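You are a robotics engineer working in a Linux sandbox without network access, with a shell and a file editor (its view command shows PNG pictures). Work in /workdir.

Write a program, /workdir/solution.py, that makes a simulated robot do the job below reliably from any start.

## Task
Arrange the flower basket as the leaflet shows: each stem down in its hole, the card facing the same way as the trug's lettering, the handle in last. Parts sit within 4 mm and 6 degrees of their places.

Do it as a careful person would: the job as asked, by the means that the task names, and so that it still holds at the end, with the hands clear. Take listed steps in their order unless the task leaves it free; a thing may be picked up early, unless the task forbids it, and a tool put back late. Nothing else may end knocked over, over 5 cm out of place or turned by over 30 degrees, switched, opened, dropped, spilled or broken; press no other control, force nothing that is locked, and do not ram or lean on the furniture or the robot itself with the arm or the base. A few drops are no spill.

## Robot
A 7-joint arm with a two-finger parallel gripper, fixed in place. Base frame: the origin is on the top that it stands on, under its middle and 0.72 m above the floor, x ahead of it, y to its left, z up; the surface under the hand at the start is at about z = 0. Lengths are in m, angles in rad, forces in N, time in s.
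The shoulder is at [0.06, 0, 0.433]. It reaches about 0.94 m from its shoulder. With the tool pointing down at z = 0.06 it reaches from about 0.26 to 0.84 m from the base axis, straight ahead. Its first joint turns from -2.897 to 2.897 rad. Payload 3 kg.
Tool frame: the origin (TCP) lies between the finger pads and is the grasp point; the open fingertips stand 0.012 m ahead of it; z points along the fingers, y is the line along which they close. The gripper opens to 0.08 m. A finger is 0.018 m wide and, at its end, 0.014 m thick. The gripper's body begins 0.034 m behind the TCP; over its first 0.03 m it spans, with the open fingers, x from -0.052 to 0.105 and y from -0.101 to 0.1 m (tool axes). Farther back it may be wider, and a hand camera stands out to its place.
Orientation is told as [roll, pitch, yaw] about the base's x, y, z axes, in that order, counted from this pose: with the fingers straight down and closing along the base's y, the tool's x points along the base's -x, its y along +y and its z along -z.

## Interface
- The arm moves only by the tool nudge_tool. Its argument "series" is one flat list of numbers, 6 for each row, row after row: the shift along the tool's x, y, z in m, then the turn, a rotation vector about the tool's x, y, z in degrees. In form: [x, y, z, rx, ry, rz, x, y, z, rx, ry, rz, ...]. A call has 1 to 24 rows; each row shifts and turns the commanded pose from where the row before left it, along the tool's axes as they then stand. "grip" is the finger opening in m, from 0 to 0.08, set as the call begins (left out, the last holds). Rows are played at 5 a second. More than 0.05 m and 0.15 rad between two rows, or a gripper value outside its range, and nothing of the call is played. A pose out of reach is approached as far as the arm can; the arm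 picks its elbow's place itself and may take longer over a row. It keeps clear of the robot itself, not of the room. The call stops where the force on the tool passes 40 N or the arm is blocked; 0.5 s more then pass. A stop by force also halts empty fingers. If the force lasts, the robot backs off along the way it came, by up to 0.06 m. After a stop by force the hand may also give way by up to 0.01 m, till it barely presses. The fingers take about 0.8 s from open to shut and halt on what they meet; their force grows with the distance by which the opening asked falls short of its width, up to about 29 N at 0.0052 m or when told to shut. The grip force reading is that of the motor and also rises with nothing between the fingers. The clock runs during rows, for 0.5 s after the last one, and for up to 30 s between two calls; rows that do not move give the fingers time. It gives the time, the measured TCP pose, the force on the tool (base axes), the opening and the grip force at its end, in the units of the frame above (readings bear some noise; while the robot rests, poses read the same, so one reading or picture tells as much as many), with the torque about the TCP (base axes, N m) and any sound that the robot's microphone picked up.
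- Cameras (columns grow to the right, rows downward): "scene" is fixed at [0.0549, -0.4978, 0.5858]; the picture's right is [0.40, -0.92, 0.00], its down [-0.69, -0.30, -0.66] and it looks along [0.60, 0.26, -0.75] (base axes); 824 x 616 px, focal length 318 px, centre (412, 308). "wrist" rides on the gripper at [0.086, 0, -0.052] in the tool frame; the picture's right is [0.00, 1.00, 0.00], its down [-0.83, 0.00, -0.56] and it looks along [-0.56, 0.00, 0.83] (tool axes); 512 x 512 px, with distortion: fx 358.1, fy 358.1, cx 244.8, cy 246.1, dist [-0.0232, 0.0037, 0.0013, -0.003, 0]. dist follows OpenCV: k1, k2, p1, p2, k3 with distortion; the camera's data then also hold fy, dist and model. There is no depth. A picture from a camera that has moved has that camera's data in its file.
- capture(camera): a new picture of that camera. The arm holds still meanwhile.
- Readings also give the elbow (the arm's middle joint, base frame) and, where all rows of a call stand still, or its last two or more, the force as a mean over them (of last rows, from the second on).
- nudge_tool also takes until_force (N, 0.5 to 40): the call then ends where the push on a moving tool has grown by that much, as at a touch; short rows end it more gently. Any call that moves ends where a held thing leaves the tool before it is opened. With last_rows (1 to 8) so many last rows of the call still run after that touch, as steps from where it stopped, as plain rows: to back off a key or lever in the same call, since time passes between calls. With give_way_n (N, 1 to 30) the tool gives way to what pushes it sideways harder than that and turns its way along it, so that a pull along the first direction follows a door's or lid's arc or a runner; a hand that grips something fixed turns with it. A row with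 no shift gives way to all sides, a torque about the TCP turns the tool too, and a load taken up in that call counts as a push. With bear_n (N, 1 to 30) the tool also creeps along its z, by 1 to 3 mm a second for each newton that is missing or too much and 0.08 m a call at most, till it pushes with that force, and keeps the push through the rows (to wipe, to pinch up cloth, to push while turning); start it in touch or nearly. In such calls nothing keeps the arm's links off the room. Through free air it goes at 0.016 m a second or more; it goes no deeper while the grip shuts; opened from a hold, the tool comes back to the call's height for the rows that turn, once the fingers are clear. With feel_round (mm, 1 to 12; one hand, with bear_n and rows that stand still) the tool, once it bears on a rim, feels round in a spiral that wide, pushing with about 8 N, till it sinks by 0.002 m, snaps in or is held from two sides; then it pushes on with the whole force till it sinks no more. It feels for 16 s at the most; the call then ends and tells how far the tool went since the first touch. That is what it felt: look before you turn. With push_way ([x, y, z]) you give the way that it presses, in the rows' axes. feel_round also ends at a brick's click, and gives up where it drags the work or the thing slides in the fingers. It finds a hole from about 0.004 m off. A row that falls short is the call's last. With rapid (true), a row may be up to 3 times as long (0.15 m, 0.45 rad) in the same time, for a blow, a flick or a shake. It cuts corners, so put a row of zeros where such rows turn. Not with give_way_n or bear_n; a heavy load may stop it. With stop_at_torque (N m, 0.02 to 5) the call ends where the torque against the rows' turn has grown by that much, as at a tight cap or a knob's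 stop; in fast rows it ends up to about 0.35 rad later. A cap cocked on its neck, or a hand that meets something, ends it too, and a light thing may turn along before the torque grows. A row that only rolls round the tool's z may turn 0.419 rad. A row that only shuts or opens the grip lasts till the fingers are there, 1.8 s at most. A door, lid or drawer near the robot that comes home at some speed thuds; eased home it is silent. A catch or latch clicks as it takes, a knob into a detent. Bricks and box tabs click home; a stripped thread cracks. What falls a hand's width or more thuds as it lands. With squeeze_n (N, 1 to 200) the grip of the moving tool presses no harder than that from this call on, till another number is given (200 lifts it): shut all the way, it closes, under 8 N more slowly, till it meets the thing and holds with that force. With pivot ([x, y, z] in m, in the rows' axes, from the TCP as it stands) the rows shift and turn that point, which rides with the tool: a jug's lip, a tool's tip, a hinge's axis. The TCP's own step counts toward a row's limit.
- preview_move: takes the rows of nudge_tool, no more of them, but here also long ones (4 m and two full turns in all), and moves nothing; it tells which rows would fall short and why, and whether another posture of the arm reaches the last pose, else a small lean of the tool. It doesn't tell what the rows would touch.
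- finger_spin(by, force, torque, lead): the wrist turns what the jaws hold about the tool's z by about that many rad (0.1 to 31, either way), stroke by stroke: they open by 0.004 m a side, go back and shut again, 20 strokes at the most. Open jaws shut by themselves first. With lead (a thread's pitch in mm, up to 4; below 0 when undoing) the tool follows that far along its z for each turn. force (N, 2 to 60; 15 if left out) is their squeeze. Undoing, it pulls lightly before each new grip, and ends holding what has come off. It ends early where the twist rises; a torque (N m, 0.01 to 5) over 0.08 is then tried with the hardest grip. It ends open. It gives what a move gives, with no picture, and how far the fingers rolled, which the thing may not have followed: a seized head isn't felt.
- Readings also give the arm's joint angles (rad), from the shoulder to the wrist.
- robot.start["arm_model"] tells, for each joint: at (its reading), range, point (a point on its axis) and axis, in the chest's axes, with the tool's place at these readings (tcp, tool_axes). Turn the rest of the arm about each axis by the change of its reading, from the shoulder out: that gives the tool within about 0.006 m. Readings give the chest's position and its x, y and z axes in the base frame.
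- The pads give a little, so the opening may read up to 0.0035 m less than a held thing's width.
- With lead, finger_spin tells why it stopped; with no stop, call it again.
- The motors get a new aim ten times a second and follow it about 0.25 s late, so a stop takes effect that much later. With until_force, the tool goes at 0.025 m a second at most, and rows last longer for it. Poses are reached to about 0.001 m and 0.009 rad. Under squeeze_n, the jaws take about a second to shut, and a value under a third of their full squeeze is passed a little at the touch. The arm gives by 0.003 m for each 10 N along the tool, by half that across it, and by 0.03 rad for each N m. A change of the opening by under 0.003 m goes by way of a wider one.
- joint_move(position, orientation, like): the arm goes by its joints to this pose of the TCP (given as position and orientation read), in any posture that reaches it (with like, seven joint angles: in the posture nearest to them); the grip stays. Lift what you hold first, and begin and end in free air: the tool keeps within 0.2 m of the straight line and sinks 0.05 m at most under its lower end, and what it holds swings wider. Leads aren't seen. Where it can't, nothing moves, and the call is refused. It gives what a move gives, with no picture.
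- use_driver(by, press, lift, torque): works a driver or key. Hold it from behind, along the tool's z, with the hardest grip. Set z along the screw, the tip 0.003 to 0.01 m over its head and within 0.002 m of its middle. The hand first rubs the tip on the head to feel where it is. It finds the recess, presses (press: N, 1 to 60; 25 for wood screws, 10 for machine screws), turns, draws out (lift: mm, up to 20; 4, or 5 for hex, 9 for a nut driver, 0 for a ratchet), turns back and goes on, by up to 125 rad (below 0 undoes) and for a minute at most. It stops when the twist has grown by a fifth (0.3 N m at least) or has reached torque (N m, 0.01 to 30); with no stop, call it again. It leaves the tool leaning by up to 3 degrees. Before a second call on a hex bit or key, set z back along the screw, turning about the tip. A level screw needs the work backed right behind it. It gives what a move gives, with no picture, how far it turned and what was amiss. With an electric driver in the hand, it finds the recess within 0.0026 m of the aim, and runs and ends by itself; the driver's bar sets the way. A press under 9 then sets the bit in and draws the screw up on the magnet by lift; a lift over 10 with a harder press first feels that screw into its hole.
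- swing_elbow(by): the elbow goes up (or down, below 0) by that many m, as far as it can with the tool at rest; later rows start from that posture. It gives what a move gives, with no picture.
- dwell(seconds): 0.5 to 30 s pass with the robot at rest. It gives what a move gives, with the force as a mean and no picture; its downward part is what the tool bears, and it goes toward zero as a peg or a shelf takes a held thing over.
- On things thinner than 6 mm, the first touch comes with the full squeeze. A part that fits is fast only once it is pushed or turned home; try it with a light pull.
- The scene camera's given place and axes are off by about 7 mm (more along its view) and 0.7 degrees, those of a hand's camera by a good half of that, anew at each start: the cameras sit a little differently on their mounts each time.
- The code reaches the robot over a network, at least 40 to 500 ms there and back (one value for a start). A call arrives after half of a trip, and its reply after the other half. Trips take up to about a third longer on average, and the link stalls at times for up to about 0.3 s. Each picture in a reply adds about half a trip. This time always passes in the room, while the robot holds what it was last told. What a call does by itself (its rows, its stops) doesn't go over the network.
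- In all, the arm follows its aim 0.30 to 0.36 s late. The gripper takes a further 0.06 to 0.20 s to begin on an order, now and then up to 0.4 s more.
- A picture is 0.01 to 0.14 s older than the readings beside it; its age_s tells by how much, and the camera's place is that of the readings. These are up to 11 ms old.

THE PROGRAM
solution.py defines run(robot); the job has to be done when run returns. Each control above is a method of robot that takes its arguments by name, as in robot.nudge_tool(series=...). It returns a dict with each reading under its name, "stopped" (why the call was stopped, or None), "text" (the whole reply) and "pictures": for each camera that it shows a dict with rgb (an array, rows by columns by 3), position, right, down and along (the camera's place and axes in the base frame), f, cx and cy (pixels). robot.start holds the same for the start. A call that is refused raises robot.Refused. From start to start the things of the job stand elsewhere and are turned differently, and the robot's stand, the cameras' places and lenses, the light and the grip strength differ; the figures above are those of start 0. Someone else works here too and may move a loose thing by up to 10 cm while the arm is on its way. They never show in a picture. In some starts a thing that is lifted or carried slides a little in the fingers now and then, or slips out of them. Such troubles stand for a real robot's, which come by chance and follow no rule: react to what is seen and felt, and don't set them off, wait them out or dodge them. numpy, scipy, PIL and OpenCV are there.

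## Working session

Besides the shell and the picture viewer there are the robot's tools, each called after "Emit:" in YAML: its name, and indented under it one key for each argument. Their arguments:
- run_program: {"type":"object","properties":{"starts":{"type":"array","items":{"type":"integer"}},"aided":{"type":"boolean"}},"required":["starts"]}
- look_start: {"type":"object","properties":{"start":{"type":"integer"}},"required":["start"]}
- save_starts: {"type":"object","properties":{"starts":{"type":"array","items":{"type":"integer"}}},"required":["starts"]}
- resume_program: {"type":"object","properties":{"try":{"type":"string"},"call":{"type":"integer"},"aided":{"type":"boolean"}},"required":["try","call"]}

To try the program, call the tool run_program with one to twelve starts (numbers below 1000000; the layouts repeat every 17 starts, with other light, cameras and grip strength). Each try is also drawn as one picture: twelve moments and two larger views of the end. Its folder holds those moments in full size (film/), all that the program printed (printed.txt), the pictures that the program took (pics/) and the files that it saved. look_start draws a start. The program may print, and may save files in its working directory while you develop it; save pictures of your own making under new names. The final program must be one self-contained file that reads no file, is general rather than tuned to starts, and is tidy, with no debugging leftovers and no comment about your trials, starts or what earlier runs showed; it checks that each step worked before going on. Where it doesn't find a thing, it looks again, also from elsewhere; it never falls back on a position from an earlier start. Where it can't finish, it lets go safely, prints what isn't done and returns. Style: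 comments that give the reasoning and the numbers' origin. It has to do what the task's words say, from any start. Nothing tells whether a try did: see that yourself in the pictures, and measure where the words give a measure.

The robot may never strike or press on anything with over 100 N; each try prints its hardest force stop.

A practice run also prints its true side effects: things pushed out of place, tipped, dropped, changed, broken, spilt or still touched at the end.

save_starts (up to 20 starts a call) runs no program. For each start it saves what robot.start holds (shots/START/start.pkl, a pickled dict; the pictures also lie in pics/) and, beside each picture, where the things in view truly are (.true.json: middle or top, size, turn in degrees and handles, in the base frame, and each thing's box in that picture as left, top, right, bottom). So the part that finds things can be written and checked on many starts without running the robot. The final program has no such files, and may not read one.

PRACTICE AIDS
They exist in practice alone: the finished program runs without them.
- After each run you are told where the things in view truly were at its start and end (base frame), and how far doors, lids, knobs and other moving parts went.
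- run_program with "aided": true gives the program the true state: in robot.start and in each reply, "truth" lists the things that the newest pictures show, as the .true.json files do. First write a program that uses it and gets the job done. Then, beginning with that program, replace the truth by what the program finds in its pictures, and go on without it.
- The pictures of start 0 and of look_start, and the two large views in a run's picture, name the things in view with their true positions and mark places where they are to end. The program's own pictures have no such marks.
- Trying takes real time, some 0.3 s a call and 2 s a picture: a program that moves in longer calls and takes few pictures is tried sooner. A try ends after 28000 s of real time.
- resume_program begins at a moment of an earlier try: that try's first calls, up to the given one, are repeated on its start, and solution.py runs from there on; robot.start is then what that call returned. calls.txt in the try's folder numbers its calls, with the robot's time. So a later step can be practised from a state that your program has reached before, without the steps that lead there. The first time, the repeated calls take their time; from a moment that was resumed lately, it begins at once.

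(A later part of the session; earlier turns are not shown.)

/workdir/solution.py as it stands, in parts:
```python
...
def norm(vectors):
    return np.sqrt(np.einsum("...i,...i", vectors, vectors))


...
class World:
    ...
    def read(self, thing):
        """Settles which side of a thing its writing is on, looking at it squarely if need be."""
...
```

Emit:
run_program:
  starts: [137,139,140,141,142,143,144,145,146,147,148]

```text
start 137: the program ran to its end; ended at 1923 s after 1046 calls; force stops 1, the hardest at 40 N; side effects: none; picture: runs/038_start137/film.png
truly, at the start (base frame, m): blue wooden trug middle [0.363, 0.003, 0.025], turned -51.0 degrees; green foam brick middle [0.619, -0.2, 0.037], turned 107.0 degrees; red chenille rose middle [0.196, 0.021, 0.015], turned -34.0 degrees; red chenille rose middle [0.317, 0.316, 0.01], turned 13.0 degrees; pink chenille rose middle [0.301, -0.043, 0.015], turned 89.0 degrees; pink chenille rose middle [0.206, 0.442, 0.015], turned -111.0 degrees; white chenille daisy middle [0.39, 0.206, 0.012], turned -170.0 degrees; white chenille daisy middle [0.203, 0.114, 0.016], turned -50.0 degrees; chenille lavender sprig middle [0.196, 0.346, 0.081], turned -45.0 degrees; chenille lavender sprig middle [0.266, 0.273, 0.081], turned -45.0 degrees; chenille sunflower middle [0.124, 0.398, 0.019], turned -156.0 degrees; greeting card pick middle [0.688, -0.155, 0.045], turned -74.0 degrees; cane handle middle [0.733, -0.142, 0.109], turned -74.0 degrees; basket leaflet middle [0.5, 0.302, 0.133], turned -45.0 degrees
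truly, at the end (base frame, m): blue wooden trug middle [0.364, 0.003, 0.025], turned -51.0 degrees; green foam brick middle [0.364, 0.004, 0.041], turned -51.0 degrees; red chenille rose middle [0.303, 0.056, 0.078], turned -3.0 degrees; red chenille rose middle [0.403, -0.068, 0.078], turned -30.0 degrees; pink chenille rose middle [0.377, -0.038, 0.078], turned 1.0 degrees; pink chenille rose middle [0.328, 0.026, 0.078], turned -6.0 degrees; white chenille daisy middle [0.351, 0.047, 0.096], turned -62.0 degrees; white chenille daisy middle [0.401, -0.015, 0.096], turned 180.0 degrees; chenille lavender sprig middle [0.323, 0.076, 0.114], turned -116.0 degrees; chenille lavender sprig middle [0.43, -0.049, 0.114], turned -90.0 degrees; chenille sunflower middle [0.377, 0.011, 0.113], turned -104.0 degrees; greeting card pick middle [0.35, -0.007, 0.079], turned -51.0 degrees; cane handle middle [0.364, 0.003, 0.123], turned 129.0 degrees
Trying again: the fingers did not get the daisy.
Trying again: the daisy is out of the hand's reach.
Trying again: the daisy slipped out.
The basket is arranged.

start 139: the program ran to its end; ended at 1479 s after 735 calls; force stops 0; side effects: none; picture: runs/038_start139/film.png
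truly, at the start (base frame, m): blue wooden trug middle [0.225, 0.383, 0.025], turned 1.0 degrees; green foam brick middle [0.281, -0.062, 0.037], turned 115.0 degrees; red chenille rose middle [0.254, 0.49, 0.015], turned 53.0 degrees; red chenille rose middle [0.14, 0.818, 0.015], turned 175.0 degrees; pink chenille rose middle [0.394, 0.478, 0.015], turned 128.0 degrees; pink chenille rose middle [0.194, 0.712, 0.023], turned 66.0 degrees; white chenille daisy middle [0.168, 0.474, 0.012], turned -136.0 degrees; white chenille daisy middle [0.175, 0.292, 0.017], turned 15.0 degrees; chenille lavender sprig middle [0.388, 0.707, 0.081], turned -91.0 degrees; chenille lavender sprig middle [0.384, 0.606, 0.081], turned -91.0 degrees; chenille sunflower middle [0.205, 0.574, 0.019], turned -24.0 degrees; greeting card pick middle [0.329, 0.019, 0.045], turned -71.0 degrees; cane handle middle [0.373, 0.034, 0.109], turned -71.0 degrees
truly, at the end (base frame, m): blue wooden trug middle [0.225, 0.383, 0.025], turned 1.0 degrees; green foam brick middle [0.224, 0.382, 0.041], turned 1.0 degrees; red chenille rose middle [0.304, 0.369, 0.078], turned -44.0 degrees; red chenille rose middle [0.146, 0.364, 0.078], turned -45.0 degrees; pink chenille rose middle [0.264, 0.366, 0.078], turned -31.0 degrees; pink chenille rose middle [0.184, 0.364, 0.078], turned 0.0 degrees; white chenille daisy middle [0.265, 0.398, 0.096], turned -61.0 degrees; white chenille daisy middle [0.183, 0.398, 0.096], turned -15.0 degrees; chenille lavender sprig middle [0.306, 0.402, 0.114], turned -122.0 degrees; chenille lavender sprig middle [0.141, 0.394, 0.114], turned -91.0 degrees; chenille sunflower middle [0.225, 0.397, 0.113], turned 0.0 degrees; greeting card pick middle [0.225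, 0.364, 0.079], turned 2.0 degrees; cane handle middle [0.226, 0.383, 0.123], turned 2.0 degrees; basket leaflet middle [0.556, 0.41, 0.133], turned -87.0 degrees; handle board middle [0.308, 0.011, 0.018], turned -71.0 degrees
Trying again: the daisy is no longer where it was.
The basket is arranged.

start 140: the program ran to its end; ended at 1138 s after 659 calls; force stops 0; side effects: none; picture: runs/038_start140/film.png
truly, at the start (base frame, m): blue wooden trug middle [0.554, -0.09, 0.025], turned -54.0 degrees; green foam brick middle [0.703, -0.426, 0.037], turned -29.0 degrees; red chenille rose middle [0.308, -0.069, 0.015], turned -68.0 degrees; red chenille rose middle [0.47, 0.124, 0.015], turned 155.0 degrees; pink chenille rose middle [0.222, -0.002, 0.01], turned 55.0 degrees; pink chenille rose middle [0.538, 0.081, 0.015], turned -144.0 degrees; white chenille daisy middle [0.327, 0.086, 0.02], turned -125.0 degrees; white chenille daisy middle [0.376, 0.254, 0.012], turned -172.0 degrees; chenille lavender sprig middle [0.337, 0.204, 0.081], turned -45.0 degrees; chenille lavender sprig middle [0.408, 0.132, 0.081], turned -45.0 degrees; chenille sunflower middle [0.372, -0.167, 0.015], turned 102.0 degrees; greeting card pick middle [0.74, -0.357, 0.045], turned -29.0 degrees; cane handle middle [0.763, -0.316, 0.109], turned -29.0 degrees; basket leaflet middle [0.642, 0.161, 0.133], turned -45.0 degrees; flower board middle [0.32, 0.115, 0.017], turned -45.0 degrees
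truly, at the end (base frame, m): blue wooden trug middle [0.554, -0.089, 0.025], turned -54.0 degrees; green foam brick middle [0.554, -0.088, 0.041], turned -54.0 degrees; red chenille rose middle [0.493, -0.032, 0.078], turned 69.0 degrees; red chenille rose middle [0.589, -0.163, 0.078], turned 15.0 degrees; pink chenille rose middle [0.564, -0.13, 0.078], turned 15.0 degrees; pink chenille rose middle [0.517, -0.064, 0.078], turned 15.0 degrees; white chenille daisy middle [0.592, -0.109, 0.096], turned -60.0 degrees; white chenille daisy middle [0.543, -0.049, 0.096], turned -86.0 degrees; chenille lavender sprig middle [0.615, -0.146, 0.114], turned -137.0 degrees; chenille lavender sprig middle [0.521, -0.015, 0.115], turned -44.0 degrees; chenille sunflower middle [0.566, -0.082, 0.113], turned -99.0 degrees; greeting card pick middle [0.539, -0.099, 0.079], turned -54.0 degrees; cane handle middle [0.552, -0.09, 0.123], turned 126.0 degrees; basket leaflet middle [0.642, 0.161, 0.133], turned -45.0 degrees
The basket is arranged.

start 141: the program ran to its end; ended at 1206 s after 647 calls; force stops 0; side effects: none; picture: runs/038_start141/film.png
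truly, at the start (base frame, m): blue wooden trug middle [0.12, 0.366, 0.025], turned 175.0 degrees; green foam brick middle [0.279, 0.043, 0.037], turned -71.0 degrees; red chenille rose middle [0.259, 0.546, 0.023], turned -180.0 degrees; red chenille rose middle [0.195, 0.286, 0.015], turned 40.0 degrees; pink chenille rose middle [0.352, 0.458, 0.015], turned 44.0 degrees; pink chenille rose middle [0.322, 0.282, 0.015], turned -68.0 degrees; white chenille daisy middle [0.198, 0.711, 0.015], turned -148.0 degrees; white chenille daisy middle [0.167, 0.594, 0.016], turned -113.0 degrees; chenille lavender sprig middle [0.377, 0.657, 0.081], turned -98.0 degrees; chenille lavender sprig middle [0.362, 0.557, 0.081], turned -98.0 degrees; chenille sunflower middle [0.416, 0.743, 0.019], turned -82.0 degrees; greeting card pick middle [0.353, 0.068, 0.045], turned -71.0 degrees; cane handle middle [0.397, 0.084, 0.109], turned -71.0 degrees; basket leaflet middle [0.565, 0.473, 0.133], turned -87.0 degrees; handle board middle [0.331, 0.061, 0.018], turned -71.0 degrees
truly, at the end (base frame, m): blue wooden trug middle [0.12, 0.366, 0.025], turned 175.0 degrees; green foam brick middle [0.119, 0.367, 0.041], turned -6.0 degrees; red chenille rose middle [0.202, 0.373, 0.078], turned -76.0 degrees; red chenille rose middle [0.043, 0.39, 0.078], turned 29.0 degrees; pink chenille rose middle [0.16, 0.378, 0.078], turned -75.0 degrees; pink chenille rose middle [0.08, 0.386, 0.078], turned 43.0 degrees; white chenille daisy middle [0.079, 0.353, 0.096], turned 0.0 degrees; white chenille daisy middle [0.16, 0.345, 0.096], turned -24.0 degrees; chenille lavender sprig middle [0.04, 0.357, 0.114], turned -165.0 degrees; chenille lavender sprig middle [0.198, 0.34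, 0.114], turned -121.0 degrees; chenille sunflower middle [0.119, 0.352, 0.113], turned -1.0 degrees; greeting card pick middle [0.12, 0.384, 0.079], turned 175.0 degrees; cane handle middle [0.121, 0.366, 0.123], turned -5.0 degrees; flower board middle [0.296, 0.617, 0.017], turned -97.0 degrees; basket leaflet middle [0.565, 0.473, 0.133], turned -87.0 degrees
The basket is arranged.

start 142: the program ran to its end; ended at 1143 s after 685 calls; force stops 0; side effects: none; picture: runs/038_start142/film.png
truly, at the start (base frame, m): blue wooden trug middle [0.388, -0.034, 0.025], turned -139.0 degrees; green foam brick middle [0.462, -0.111, 0.029], turned 54.0 degrees; red chenille rose middle [0.484, 0.255, 0.015], turned -25.0 degrees; red chenille rose middle [0.542, 0.317, 0.015], turned -85.0 degrees; pink chenille rose middle [0.458, 0.155, 0.023], turned 53.0 degrees; pink chenille rose middle [0.341, 0.057, 0.015], turned 45.0 degrees; white chenille daisy middle [0.713, 0.35, 0.012], turned -122.0 degrees; white chenille daisy middle [0.758, 0.288, 0.016], turned 103.0 degrees; chenille lavender sprig middle [0.727, 0.152, 0.081], turned -137.0 degrees; chenille lavender sprig middle [0.651, 0.085, 0.081], turned -137.0 degrees; chenille sunflower middle [0.556, 0.029, 0.015], turned 86.0 degrees; greeting card pick middle [0.121, -0.236, 0.045], turned -136.0 degrees; cane handle middle [0.154, -0.27, 0.109], turned -136.0 degrees
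truly, at the end (base frame, m): blue wooden trug middle [0.388, -0.034, 0.025], turned -139.0 degrees; green foam brick middle [0.388, -0.035, 0.041], turned 42.0 degrees; red chenille rose middle [0.319, -0.076, 0.078], turned -75.0 degrees; red chenille rose middle [0.437, 0.031, 0.078], turned -16.0 degrees; pink chenille rose middle [0.349, -0.05, 0.078], turned 75.0 degrees; pink chenille rose middle [0.407, 0.003, 0.078], turned -75.0 degrees; white chenille daisy middle [0.427, -0.019, 0.096], turned -92.0 degrees; white chenille daisy middle [0.371, -0.074, 0.096], turned -150.0 degrees; chenille lavender sprig middle [0.341, -0.101, 0.115], turned -120.0 degrees; chenille lavender sprig middle [0.457, 0.01, 0.114], turned -101.0 degrees; chenille sunflower middle [0.396, -0.046, 0.113], turned -13.0 degrees; greeting card pick middle [0.376, -0.021, 0.079], turned -141.0 degrees; cane handle middle [0.388, -0.034, 0.123], turned -138.0 degrees; flower board middle [0.639, 0.173, 0.017], turned -137.0 degrees
Trying again: the pink rose is no longer where it was.
The basket is arranged.

start 143: the program ran to its end; ended at 1302 s after 807 calls; force stops 0; side effects: none; picture: runs/038_start143/film.png
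truly, at the start (base frame, m): blue wooden trug middle [0.392, 0.15, 0.025], turned 78.0 degrees; green foam brick middle [0.271, -0.216, 0.037], turned 65.0 degrees; red chenille rose middle [0.247, 0.536, 0.023], turned -1.0 degrees; red chenille rose middle [0.163, 0.524, 0.015], turned 40.0 degrees; pink chenille rose middle [0.212, 0.339, 0.015], turned 49.0 degrees; pink chenille rose middle [0.183, 0.134, 0.015], turned -42.0 degrees; white chenille daisy middle [0.195, 0.414, 0.011], turned -51.0 degrees; white chenille daisy middle [0.264, 0.193, 0.012], turned -30.0 degrees; chenille lavender sprig middle [0.408, 0.535, 0.081], turned -86.0 degrees; chenille lavender sprig middle [0.413, 0.434, 0.081], turned -86.0 degrees; chenille sunflower middle [0.292, 0.442, 0.036], turned -54.0 degrees; greeting card pick middle [0.352, -0.18, 0.045], turned -104.0 degrees; cane handle middle [0.398, -0.191, 0.109], turned -104.0 degrees; basket leaflet middle [0.568, 0.26, 0.133], turned -90.0 degrees; handle board middle [0.33, -0.174, 0.018], turned -104.0 degrees
truly, at the end (base frame, m): blue wooden trug middle [0.392, 0.15, 0.025], turned 78.0 degrees; green foam brick middle [0.392, 0.151, 0.041], turned -102.0 degrees; red chenille rose middle [0.424, 0.227, 0.078], turned -30.0 degrees; red chenille rose middle [0.391, 0.071, 0.078], turned 132.0 degrees; pink chenille rose middle [0.416, 0.186, 0.078], turned -14.0 degrees; pink chenille rose middle [0.4, 0.108, 0.078], turned 150.0 degrees; white chenille daisy middle [0.37, 0.113, 0.096], turned -59.0 degrees; white chenille daisy middle [0.383, 0.192, 0.096], turned -30.0 degrees; chenille lavender sprig middle [0.395, 0.232, 0.115], turned -145.0 degrees; chenille lavender sprig middle [0.358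, 0.074, 0.114], turned -85.0 degrees; chenille sunflower middle [0.375, 0.152, 0.113], turned -89.0 degrees; greeting card pick middle [0.409, 0.147, 0.079], turned 78.0 degrees; cane handle middle [0.391, 0.149, 0.123], turned -102.0 degrees; basket leaflet middle [0.568, 0.26, 0.133], turned -90.0 degrees; handle board middle [0.33, -0.174, 0.018], turned -104.0 degrees
The basket is arranged.

start 144: the program ran to its end; ended at 1403 s after 852 calls; force stops 0; side effects: none; picture: runs/038_start144/film.png
truly, at the start (base frame, m): blue wooden trug middle [0.355, 0.256, 0.025], turned -83.0 degrees; green foam brick middle [0.349, -0.098, 0.037], turned 92.0 degrees; red chenille rose middle [0.148, 0.636, 0.015], turned -1.0 degrees; red chenille rose middle [0.36, 0.73, 0.015], turned 119.0 degrees; pink chenille rose middle [0.214, 0.717, 0.015], turned -128.0 degrees; pink chenille rose middle [0.201, 0.388, 0.015], turned 102.0 degrees; white chenille daisy middle [0.35, 0.583, 0.06], turned 6.0 degrees; white chenille daisy middle [0.225, 0.314, 0.012], turned 160.0 degrees; chenille lavender sprig middle [0.384, 0.607, 0.08], turned -90.0 degrees; chenille lavender sprig middle [0.381, 0.505, 0.081], turned -90.0 degrees; chenille sunflower middle [0.417, 0.436, 0.03], turned -90.0 degrees; greeting card pick middle [0.425, -0.085, 0.045], turned -102.0 degrees; cane handle middle [0.471, -0.095, 0.109], turned -102.0 degrees; flower board middle [0.308, 0.555, 0.017], turned -90.0 degrees
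truly, at the end (base frame, m): blue wooden trug middle [0.355, 0.256, 0.025], turned -83.0 degrees; green foam brick middle [0.355, 0.258, 0.041], turned 97.0 degrees; red chenille rose middle [0.328, 0.334, 0.078], turned 44.0 degrees; red chenille rose middle [0.349, 0.175, 0.078], turned -164.0 degrees; pink chenille rose middle [0.344, 0.217, 0.078], turned -128.0 degrees; pink chenille rose middle [0.334, 0.294, 0.078], turned -75.0 degrees; white chenille daisy middle [0.367, 0.298, 0.096], turned -130.0 degrees; white chenille daisy middle [0.377, 0.218, 0.096], turned -44.0 degrees; chenille lavender sprig middle [0.36, 0.336, 0.114], turned -167.0 degrees; chenille lavender sprig middle [0.38, 0.177, 0.114], turned 148.0 degrees; chenille sunflower middle [0.373, 0.26, 0.113], turned -31.0 degrees; greeting card pick middle [0.337, 0.256, 0.079], turned -83.0 degrees; cane handle middle [0.355, 0.257, 0.123], turned 97.0 degrees; flower board middle [0.308, 0.555, 0.017], turned -90.0 degrees; basket leaflet middle [0.573, 0.35, 0.133], turned -91.0 degrees
The basket is arranged.

start 145: the program ran to its end; ended at 1330 s after 714 calls; force stops 0; side effects: none; picture: runs/038_start145/film.png
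truly, at the start (base frame, m): blue wooden trug middle [0.373, 0.046, 0.025], turned -132.0 degrees; green foam brick middle [0.139, -0.245, 0.037], turned 33.0 degrees; red chenille rose middle [0.576, 0.115, 0.023], turned -169.0 degrees; red chenille rose middle [0.33, 0.238, 0.015], turned 178.0 degrees; pink chenille rose middle [0.769, 0.32, 0.023], turned -112.0 degrees; pink chenille rose middle [0.508, 0.268, 0.044], turned 39.0 degrees; white chenille daisy middle [0.781, 0.179, 0.012], turned 34.0 degrees; white chenille daisy middle [0.523, 0.389, 0.016], turned -135.0 degrees; chenille lavender sprig middle [0.699, 0.252, 0.081], turned -134.0 degrees; chenille lavender sprig middle [0.628, 0.181, 0.081], turned -134.0 degrees; chenille sunflower middle [0.345, 0.309, 0.015], turned 125.0 degrees; greeting card pick middle [0.214, -0.275, 0.045], turned -147.0 degrees; cane handle middle [0.239, -0.315, 0.109], turned -147.0 degrees; basket leaflet middle [0.612, -0.114, 0.133], turned -135.0 degrees; handle board middle [0.201, -0.256, 0.018], turned -147.0 degrees
truly, at the end (base frame, m): blue wooden trug middle [0.373, 0.046, 0.025], turned -132.0 degrees; green foam brick middle [0.373, 0.045, 0.041], turned 48.0 degrees; red chenille rose middle [0.308, -0.003, 0.078], turned 180.0 degrees; red chenille rose middle [0.414, 0.114, 0.078], turned -6.0 degrees; pink chenille rose middle [0.334, 0.025, 0.078], turned 164.0 degrees; pink chenille rose middle [0.388, 0.086, 0.078], turned 61.0 degrees; white chenille daisy middle [0.36, 0.005, 0.096], turned 145.0 degrees; white chenille daisy middle [0.409, 0.063, 0.096], turned -74.0 degrees; chenille lavender sprig middle [0.333, -0.026, 0.114], turned -92.0 degrees; chenille lavender sprig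 middle [0.435, 0.092, 0.114], turned -110.0 degrees; chenille sunflower middle [0.382, 0.037, 0.113], turned -94.0 degrees; greeting card pick middle [0.36, 0.058, 0.079], turned -131.0 degrees; cane handle middle [0.373, 0.046, 0.123], turned 49.0 degrees; basket leaflet middle [0.612, -0.114, 0.133], turned -135.0 degrees; flower board middle [0.609, 0.268, 0.017], turned -134.0 degrees
Trying again: the handle is no longer where it was.
The basket is arranged.

start 146: the program ran to its end; ended at 1545 s after 919 calls; force stops 1, the hardest at 40 N; side effects: none; picture: runs/038_start146/film.png
truly, at the start (base frame, m): blue wooden trug middle [0.502, 0.269, 0.025], turned -103.0 degrees; green foam brick middle [0.778, 0.284, 0.037], turned -12.0 degrees; red chenille rose middle [0.285, 0.424, 0.023], turned -1.0 degrees; red chenille rose middle [0.264, 0.371, 0.023], turned 27.0 degrees; pink chenille rose middle [0.386, 0.177, 0.015], turned 99.0 degrees; pink chenille rose middle [0.335, 0.389, 0.015], turned -146.0 degrees; white chenille daisy middle [0.267, 0.183, 0.012], turned 119.0 degrees; white chenille daisy middle [0.025, 0.27, 0.016], turned -86.0 degrees; chenille lavender sprig middle [0.094, 0.383, 0.081], turned 0.0 degrees; chenille lavender sprig middle [0.195, 0.381, 0.081], turned 0.0 degrees; chenille sunflower middle [-0.026, 0.339, 0.019], turned -151.0 degrees; greeting card pick middle [0.777, 0.376, 0.045], turned 13.0 degrees; cane handle middle [0.766, 0.421, 0.109], turned 13.0 degrees; basket leaflet middle [0.34, 0.568, 0.133], turned 0.0 degrees; flower board middle [0.145, 0.308, 0.017], turned 0.0 degrees
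truly, at the end (base frame, m): blue wooden trug middle [0.502, 0.269, 0.025], turned -103.0 degrees; green foam brick middle [0.502, 0.27, 0.041], turned -102.0 degrees; red chenille rose middle [0.469, 0.197, 0.078], turned -164.0 degrees; red chenille rose middle [0.504, 0.351, 0.078], turned -29.0 degrees; pink chenille rose middle [0.478, 0.234, 0.078], turned -134.0 degrees; pink chenille rose middle [0.495, 0.312, 0.078], turned -88.0 degrees; white chenille daisy middle [0.527, 0.304, 0.096], turned -94.0 degrees; white chenille daisy middle [0.509, 0.225, 0.096], turned -91.0 degrees; chenille lavender sprig middle [0.534, 0.347, 0.114], turned -26.0 degrees; chenille lavender sprig middle [0.501, 0.185, 0.114], turned -44.0 degrees; chenille sunflower middle [0.517, 0.268, 0.113], turned -150.0 degrees; greeting card pick middle [0.484, 0.274, 0.079], turned -103.0 degrees; cane handle middle [0.504, 0.269, 0.123], turned 77.0 degrees; basket leaflet middle [0.34, 0.568, 0.133], turned 0.0 degrees; flower board middle [0.158, 0.324, 0.017], turned -5.0 degrees
Trying again: the daisy is no longer where it was.
Trying again: the fingers did not get the daisy.
The basket is arranged.

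start 147: the program ran to its end; ended at 1548 s after 781 calls; force stops 0; side effects: none; picture: runs/038_start147/film.png
truly, at the start (base frame, m): blue wooden trug middle [0.433, -0.015, 0.025], turned -133.0 degrees; green foam brick middle [0.211, -0.317, 0.037], turned -144.0 degrees; red chenille rose middle [0.779, 0.233, 0.023], turned -112.0 degrees; red chenille rose middle [0.333, 0.081, 0.015], turned -59.0 degrees; pink chenille rose middle [0.783, 0.361, 0.015], turned 134.0 degrees; pink chenille rose middle [0.403, 0.103, 0.015], turned -121.0 degrees; white chenille daisy middle [0.461, 0.16, 0.016], turned 75.0 degrees; white chenille daisy middle [0.593, 0.081, 0.016], turned 144.0 degrees; chenille lavender sprig middle [0.736, 0.199, 0.081], turned -134.0 degrees; chenille lavender sprig middle [0.665, 0.127, 0.081], turned -134.0 degrees; chenille sunflower middle [0.531, -0.062, 0.015], turned 145.0 degrees; greeting card pick middle [0.308, -0.322, 0.045], turned -117.0 degrees; cane handle middle [0.35, -0.344, 0.109], turned -117.0 degrees; basket leaflet middle [0.691, -0.112, 0.133], turned -135.0 degrees
truly, at the end (base frame, m): blue wooden trug middle [0.433, -0.015, 0.025], turned -133.0 degrees; green foam brick middle [0.435, -0.015, 0.041], turned 47.0 degrees; red chenille rose middle [0.479, 0.055, 0.078], turned -90.0 degrees; red chenille rose middle [0.368, -0.063, 0.078], turned -60.0 degrees; pink chenille rose middle [0.397, -0.032, 0.078], turned -165.0 degrees; pink chenille rose middle [0.452, 0.026, 0.078], turned -105.0 degrees; white chenille daisy middle [0.418, -0.055, 0.096], turned -87.0 degrees; white chenille daisy middle [0.474, 0.002, 0.096], turned -105.0 degrees; chenille lavender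 sprig middle [0.498, 0.033, 0.114], turned 103.0 degrees; chenille lavender sprig middle [0.391, -0.086, 0.114], turned 135.0 degrees; chenille sunflower middle [0.447, -0.029, 0.113], turned 164.0 degrees; greeting card pick middle [0.422, -0.003, 0.079], turned -134.0 degrees; cane handle middle [0.434, -0.014, 0.123], turned 48.0 degrees; basket leaflet middle [0.702, -0.116, 0.133], turned -132.0 degrees; flower board middle [0.646, 0.216, 0.017], turned -133.0 degrees
Trying again: the red rose is no longer where it was.
Trying again: the fingers did not get the sunflower.
The basket is arranged.

start 148: the program ran to its end; ended at 1344 s after 776 calls; force stops 0; side effects: none; picture: runs/038_start148/film.png
truly, at the start (base frame, m): blue wooden trug middle [0.329, 0.039, 0.025], turned -90.0 degrees; green foam brick middle [0.439, -0.306, 0.029], turned 82.0 degrees; red chenille rose middle [0.368, 0.524, 0.023], turned 40.0 degrees; red chenille rose middle [0.425, 0.247, 0.015], turned 36.0 degrees; pink chenille rose middle [0.243, 0.525, 0.023], turned -1.0 degrees; pink chenille rose middle [0.212, 0.029, 0.015], turned 126.0 degrees; white chenille daisy middle [0.142, 0.481, 0.012], turned -63.0 degrees; white chenille daisy middle [0.185, 0.229, 0.016], turned -26.0 degrees; chenille lavender sprig middle [0.373, 0.415, 0.081], turned -91.0 degrees; chenille lavender sprig middle [0.37, 0.314, 0.081], turned -91.0 degrees; chenille sunflower middle [0.257, 0.45, 0.036], turned -56.0 degrees; greeting card pick middle [0.254, -0.272, 0.045], turned -79.0 degrees; cane handle middle [0.3, -0.263, 0.109], turned -79.0 degrees; flower board middle [0.297, 0.365, 0.017], turned -91.0 degrees; basket leaflet middle [0.554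, 0.167, 0.133], turned -91.0 degrees
truly, at the end (base frame, m): blue wooden trug middle [0.329, 0.039, 0.025], turned -90.0 degrees; green foam brick middle [0.33, 0.037, 0.041], turned 90.0 degrees; red chenille rose middle [0.314, 0.116, 0.078], turned -15.0 degrees; red chenille rose middle [0.314, -0.044, 0.078], turned -61.0 degrees; pink chenille rose middle [0.314, -0.002, 0.078], turned -149.0 degrees; pink chenille rose middle [0.315, 0.078, 0.078], turned -29.0 degrees; white chenille daisy middle [0.347, 0.075, 0.096], turned -67.0 degrees; white chenille daisy middle [0.347, -0.001, 0.096], turned -103.0 degrees; chenille lavender sprig middle [0.344, 0.115, 0.114], turned -124.0 degrees; chenille lavender sprig middle [0.347, -0.046, 0.114], turned -164.0 degrees; chenille sunflower middle [0.348, 0.034, 0.113], turned -105.0 degrees; greeting card pick middle [0.312, 0.036, 0.079], turned -90.0 degrees; cane handle middle [0.329, 0.039, 0.123], turned -90.0 degrees; basket leaflet middle [0.554, 0.167, 0.133], turned -91.0 degrees; flower board middle [0.297, 0.365, 0.017], turned -91.0 degrees
The basket is arranged.
```

```bash
cd /workdir; cmp solution.py tmp/solution_038.py && cmp solution.py runs/038_start148/solution.py && echo same; grep -nEi "note\(|pickle|open\(|truth|start [0-9]|layout|earlier run|debug" solution.py | head; cat > tmp/m1.py <<'EOF'
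import numpy as np, solution as S
D={137:"364 3 -51|364 4|303 56 403 -68|377 -38 328 26|351 47 401 -15|323 76 430 -49|377 11|350 -7|364 3",
139:"225 383 1|224 382|304 369 146 364|264 366 184 364|265 398 183 398|306 402 141 394|225 397|225 364|226 383",
140:"554 -89 -54|554 -88|493 -32 589 -163|564 -130 517 -64|592 -109 543 -49|615 -146 521 -15|566 -82|539 -99|552 -90",
141:"120 366 175|119 367|202 373 43 390|160 378 80 386|79 353 160 345|40 357 198 340|119 352|120 384|121 366",
142:"388 -34 -139|388 -35|319 -76 437 31|349 -50 407 3|427 -19 371 -74|341 -101 457 10|396 -46|376 -21|388 -34",
143:"392 150 78|392 151|424 227 391 71|416 186 400 108|370 113 383 192|395 232 358 74|375 152|409 147|391 149",
144:"355 256 -83|355 258|328 334 349 175|344 217 334 294|367 298 377 218|360 336 380 177|373 260|337 256|355 257",
145:"373 46 -132|373 45|308 -3 414 114|334 25 388 86|360 5 409 63|333 -26 435 92|382 37|360 58|373 46",
146:"502 269 -103|502 270|469 197 504 351|478 234 495 312|527 304 509 225|534 347 501 185|517 268|484 274|504 269",
147:"433 -15 -133|435 -15|479 55 368 -63|397 -32 452 26|418 -55 474 2|498 33 391 -86|447 -29|422 -3|434 -14",
148:"329 39 -90|330 37|314 116 314 -44|314 -2 315 78|347 75 347 -1|344 115 347 -46|348 34|312 36|329 39"}
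p,r=1000*S.HOLE_PITCH,1000*S.HOLE_ROW
G=[(0,0),(2*p,-r),(p,-r),(p,r),(2*p,r),(0,r),(0,-r),(0,0)]
print('brick red pink daisy lav sun card handle')
for k,v in D.items():
    a=[np.array(x.split(),float) for x in v.split('|')]; y=np.radians(a[0][2]); R=np.array([[np.cos(y),-np.sin(y)],[np.sin(y),np.cos(y)]]); o=[]
    for q,g in zip(a[1:],G):
        l=(q.reshape(-1,2)-a[0][:2])@R; l[:,0]=abs(l[:,0]); o.append(np.linalg.norm(l-g,axis=1).max())
    print(k,np.round(o,1))
EOF
PYTHONPATH=. python3 -W ignore tmp/m1.py
```

```text
same
Traceback (most recent call last):
  File "/workdir/tmp/m1.py", line 1, in <module>
    import numpy as np, solution as S
  File "/workdir/solution.py", line 9, in <module>
    import cv2
ModuleNotFoundError: No module named 'cv2'
```

View /workdir/runs/038_start146/film.png

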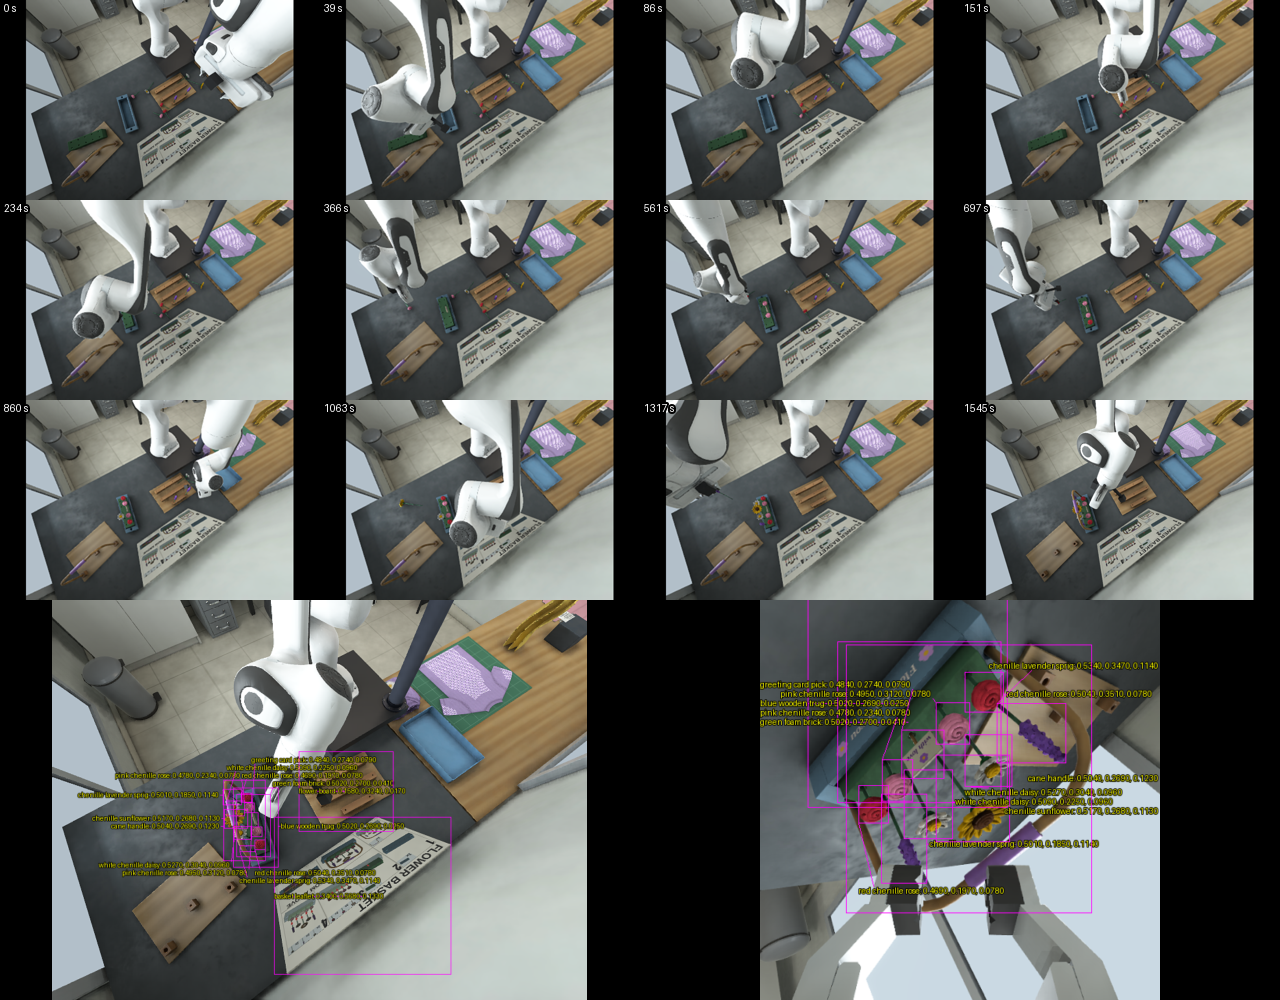

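```bash
cd /workdir; python3 -W ignore -c "exec(open('tmp/m1.py').read())"; cmp solution.py runs/038_start148/solution.py && echo unchanged
```

```text
brick red pink daisy lav sun card handle
137 [1.  2.  2.6 3.1 3.2 2.1 1.6 0. ]
139 [1.4 1.8 2.6 1.8 5.2 2.  3.  1. ]
140 [1.  2.  2.1 3.3 2.  2.6 2.1 2.2]
141 [1.4 2.2 1.7 2.2 3.1 2.  2.5 1. ]
142 [1.  2.5 2.5 3.2 4.1 2.5 1.8 0. ]
143 [1.  2.6 0.8 2.3 2.1 1.9 1.4 1.4]
144 [2.  1.5 2.7 1.3 1.8 2.9 2.9 1. ]
145 [1.  2.3 2.  3.3 4.4 3.4 1.7 0. ]
146 [1.  2.4 0.7 1.5 4.  2.7 2.8 2. ]
147 [2.  3.2 3.5 2.4 1.8 3.8 1.3 1.4]
148 [2.2 3.2 2.2 4.5 5.4 5.8 3.2 0. ]
unchanged
```

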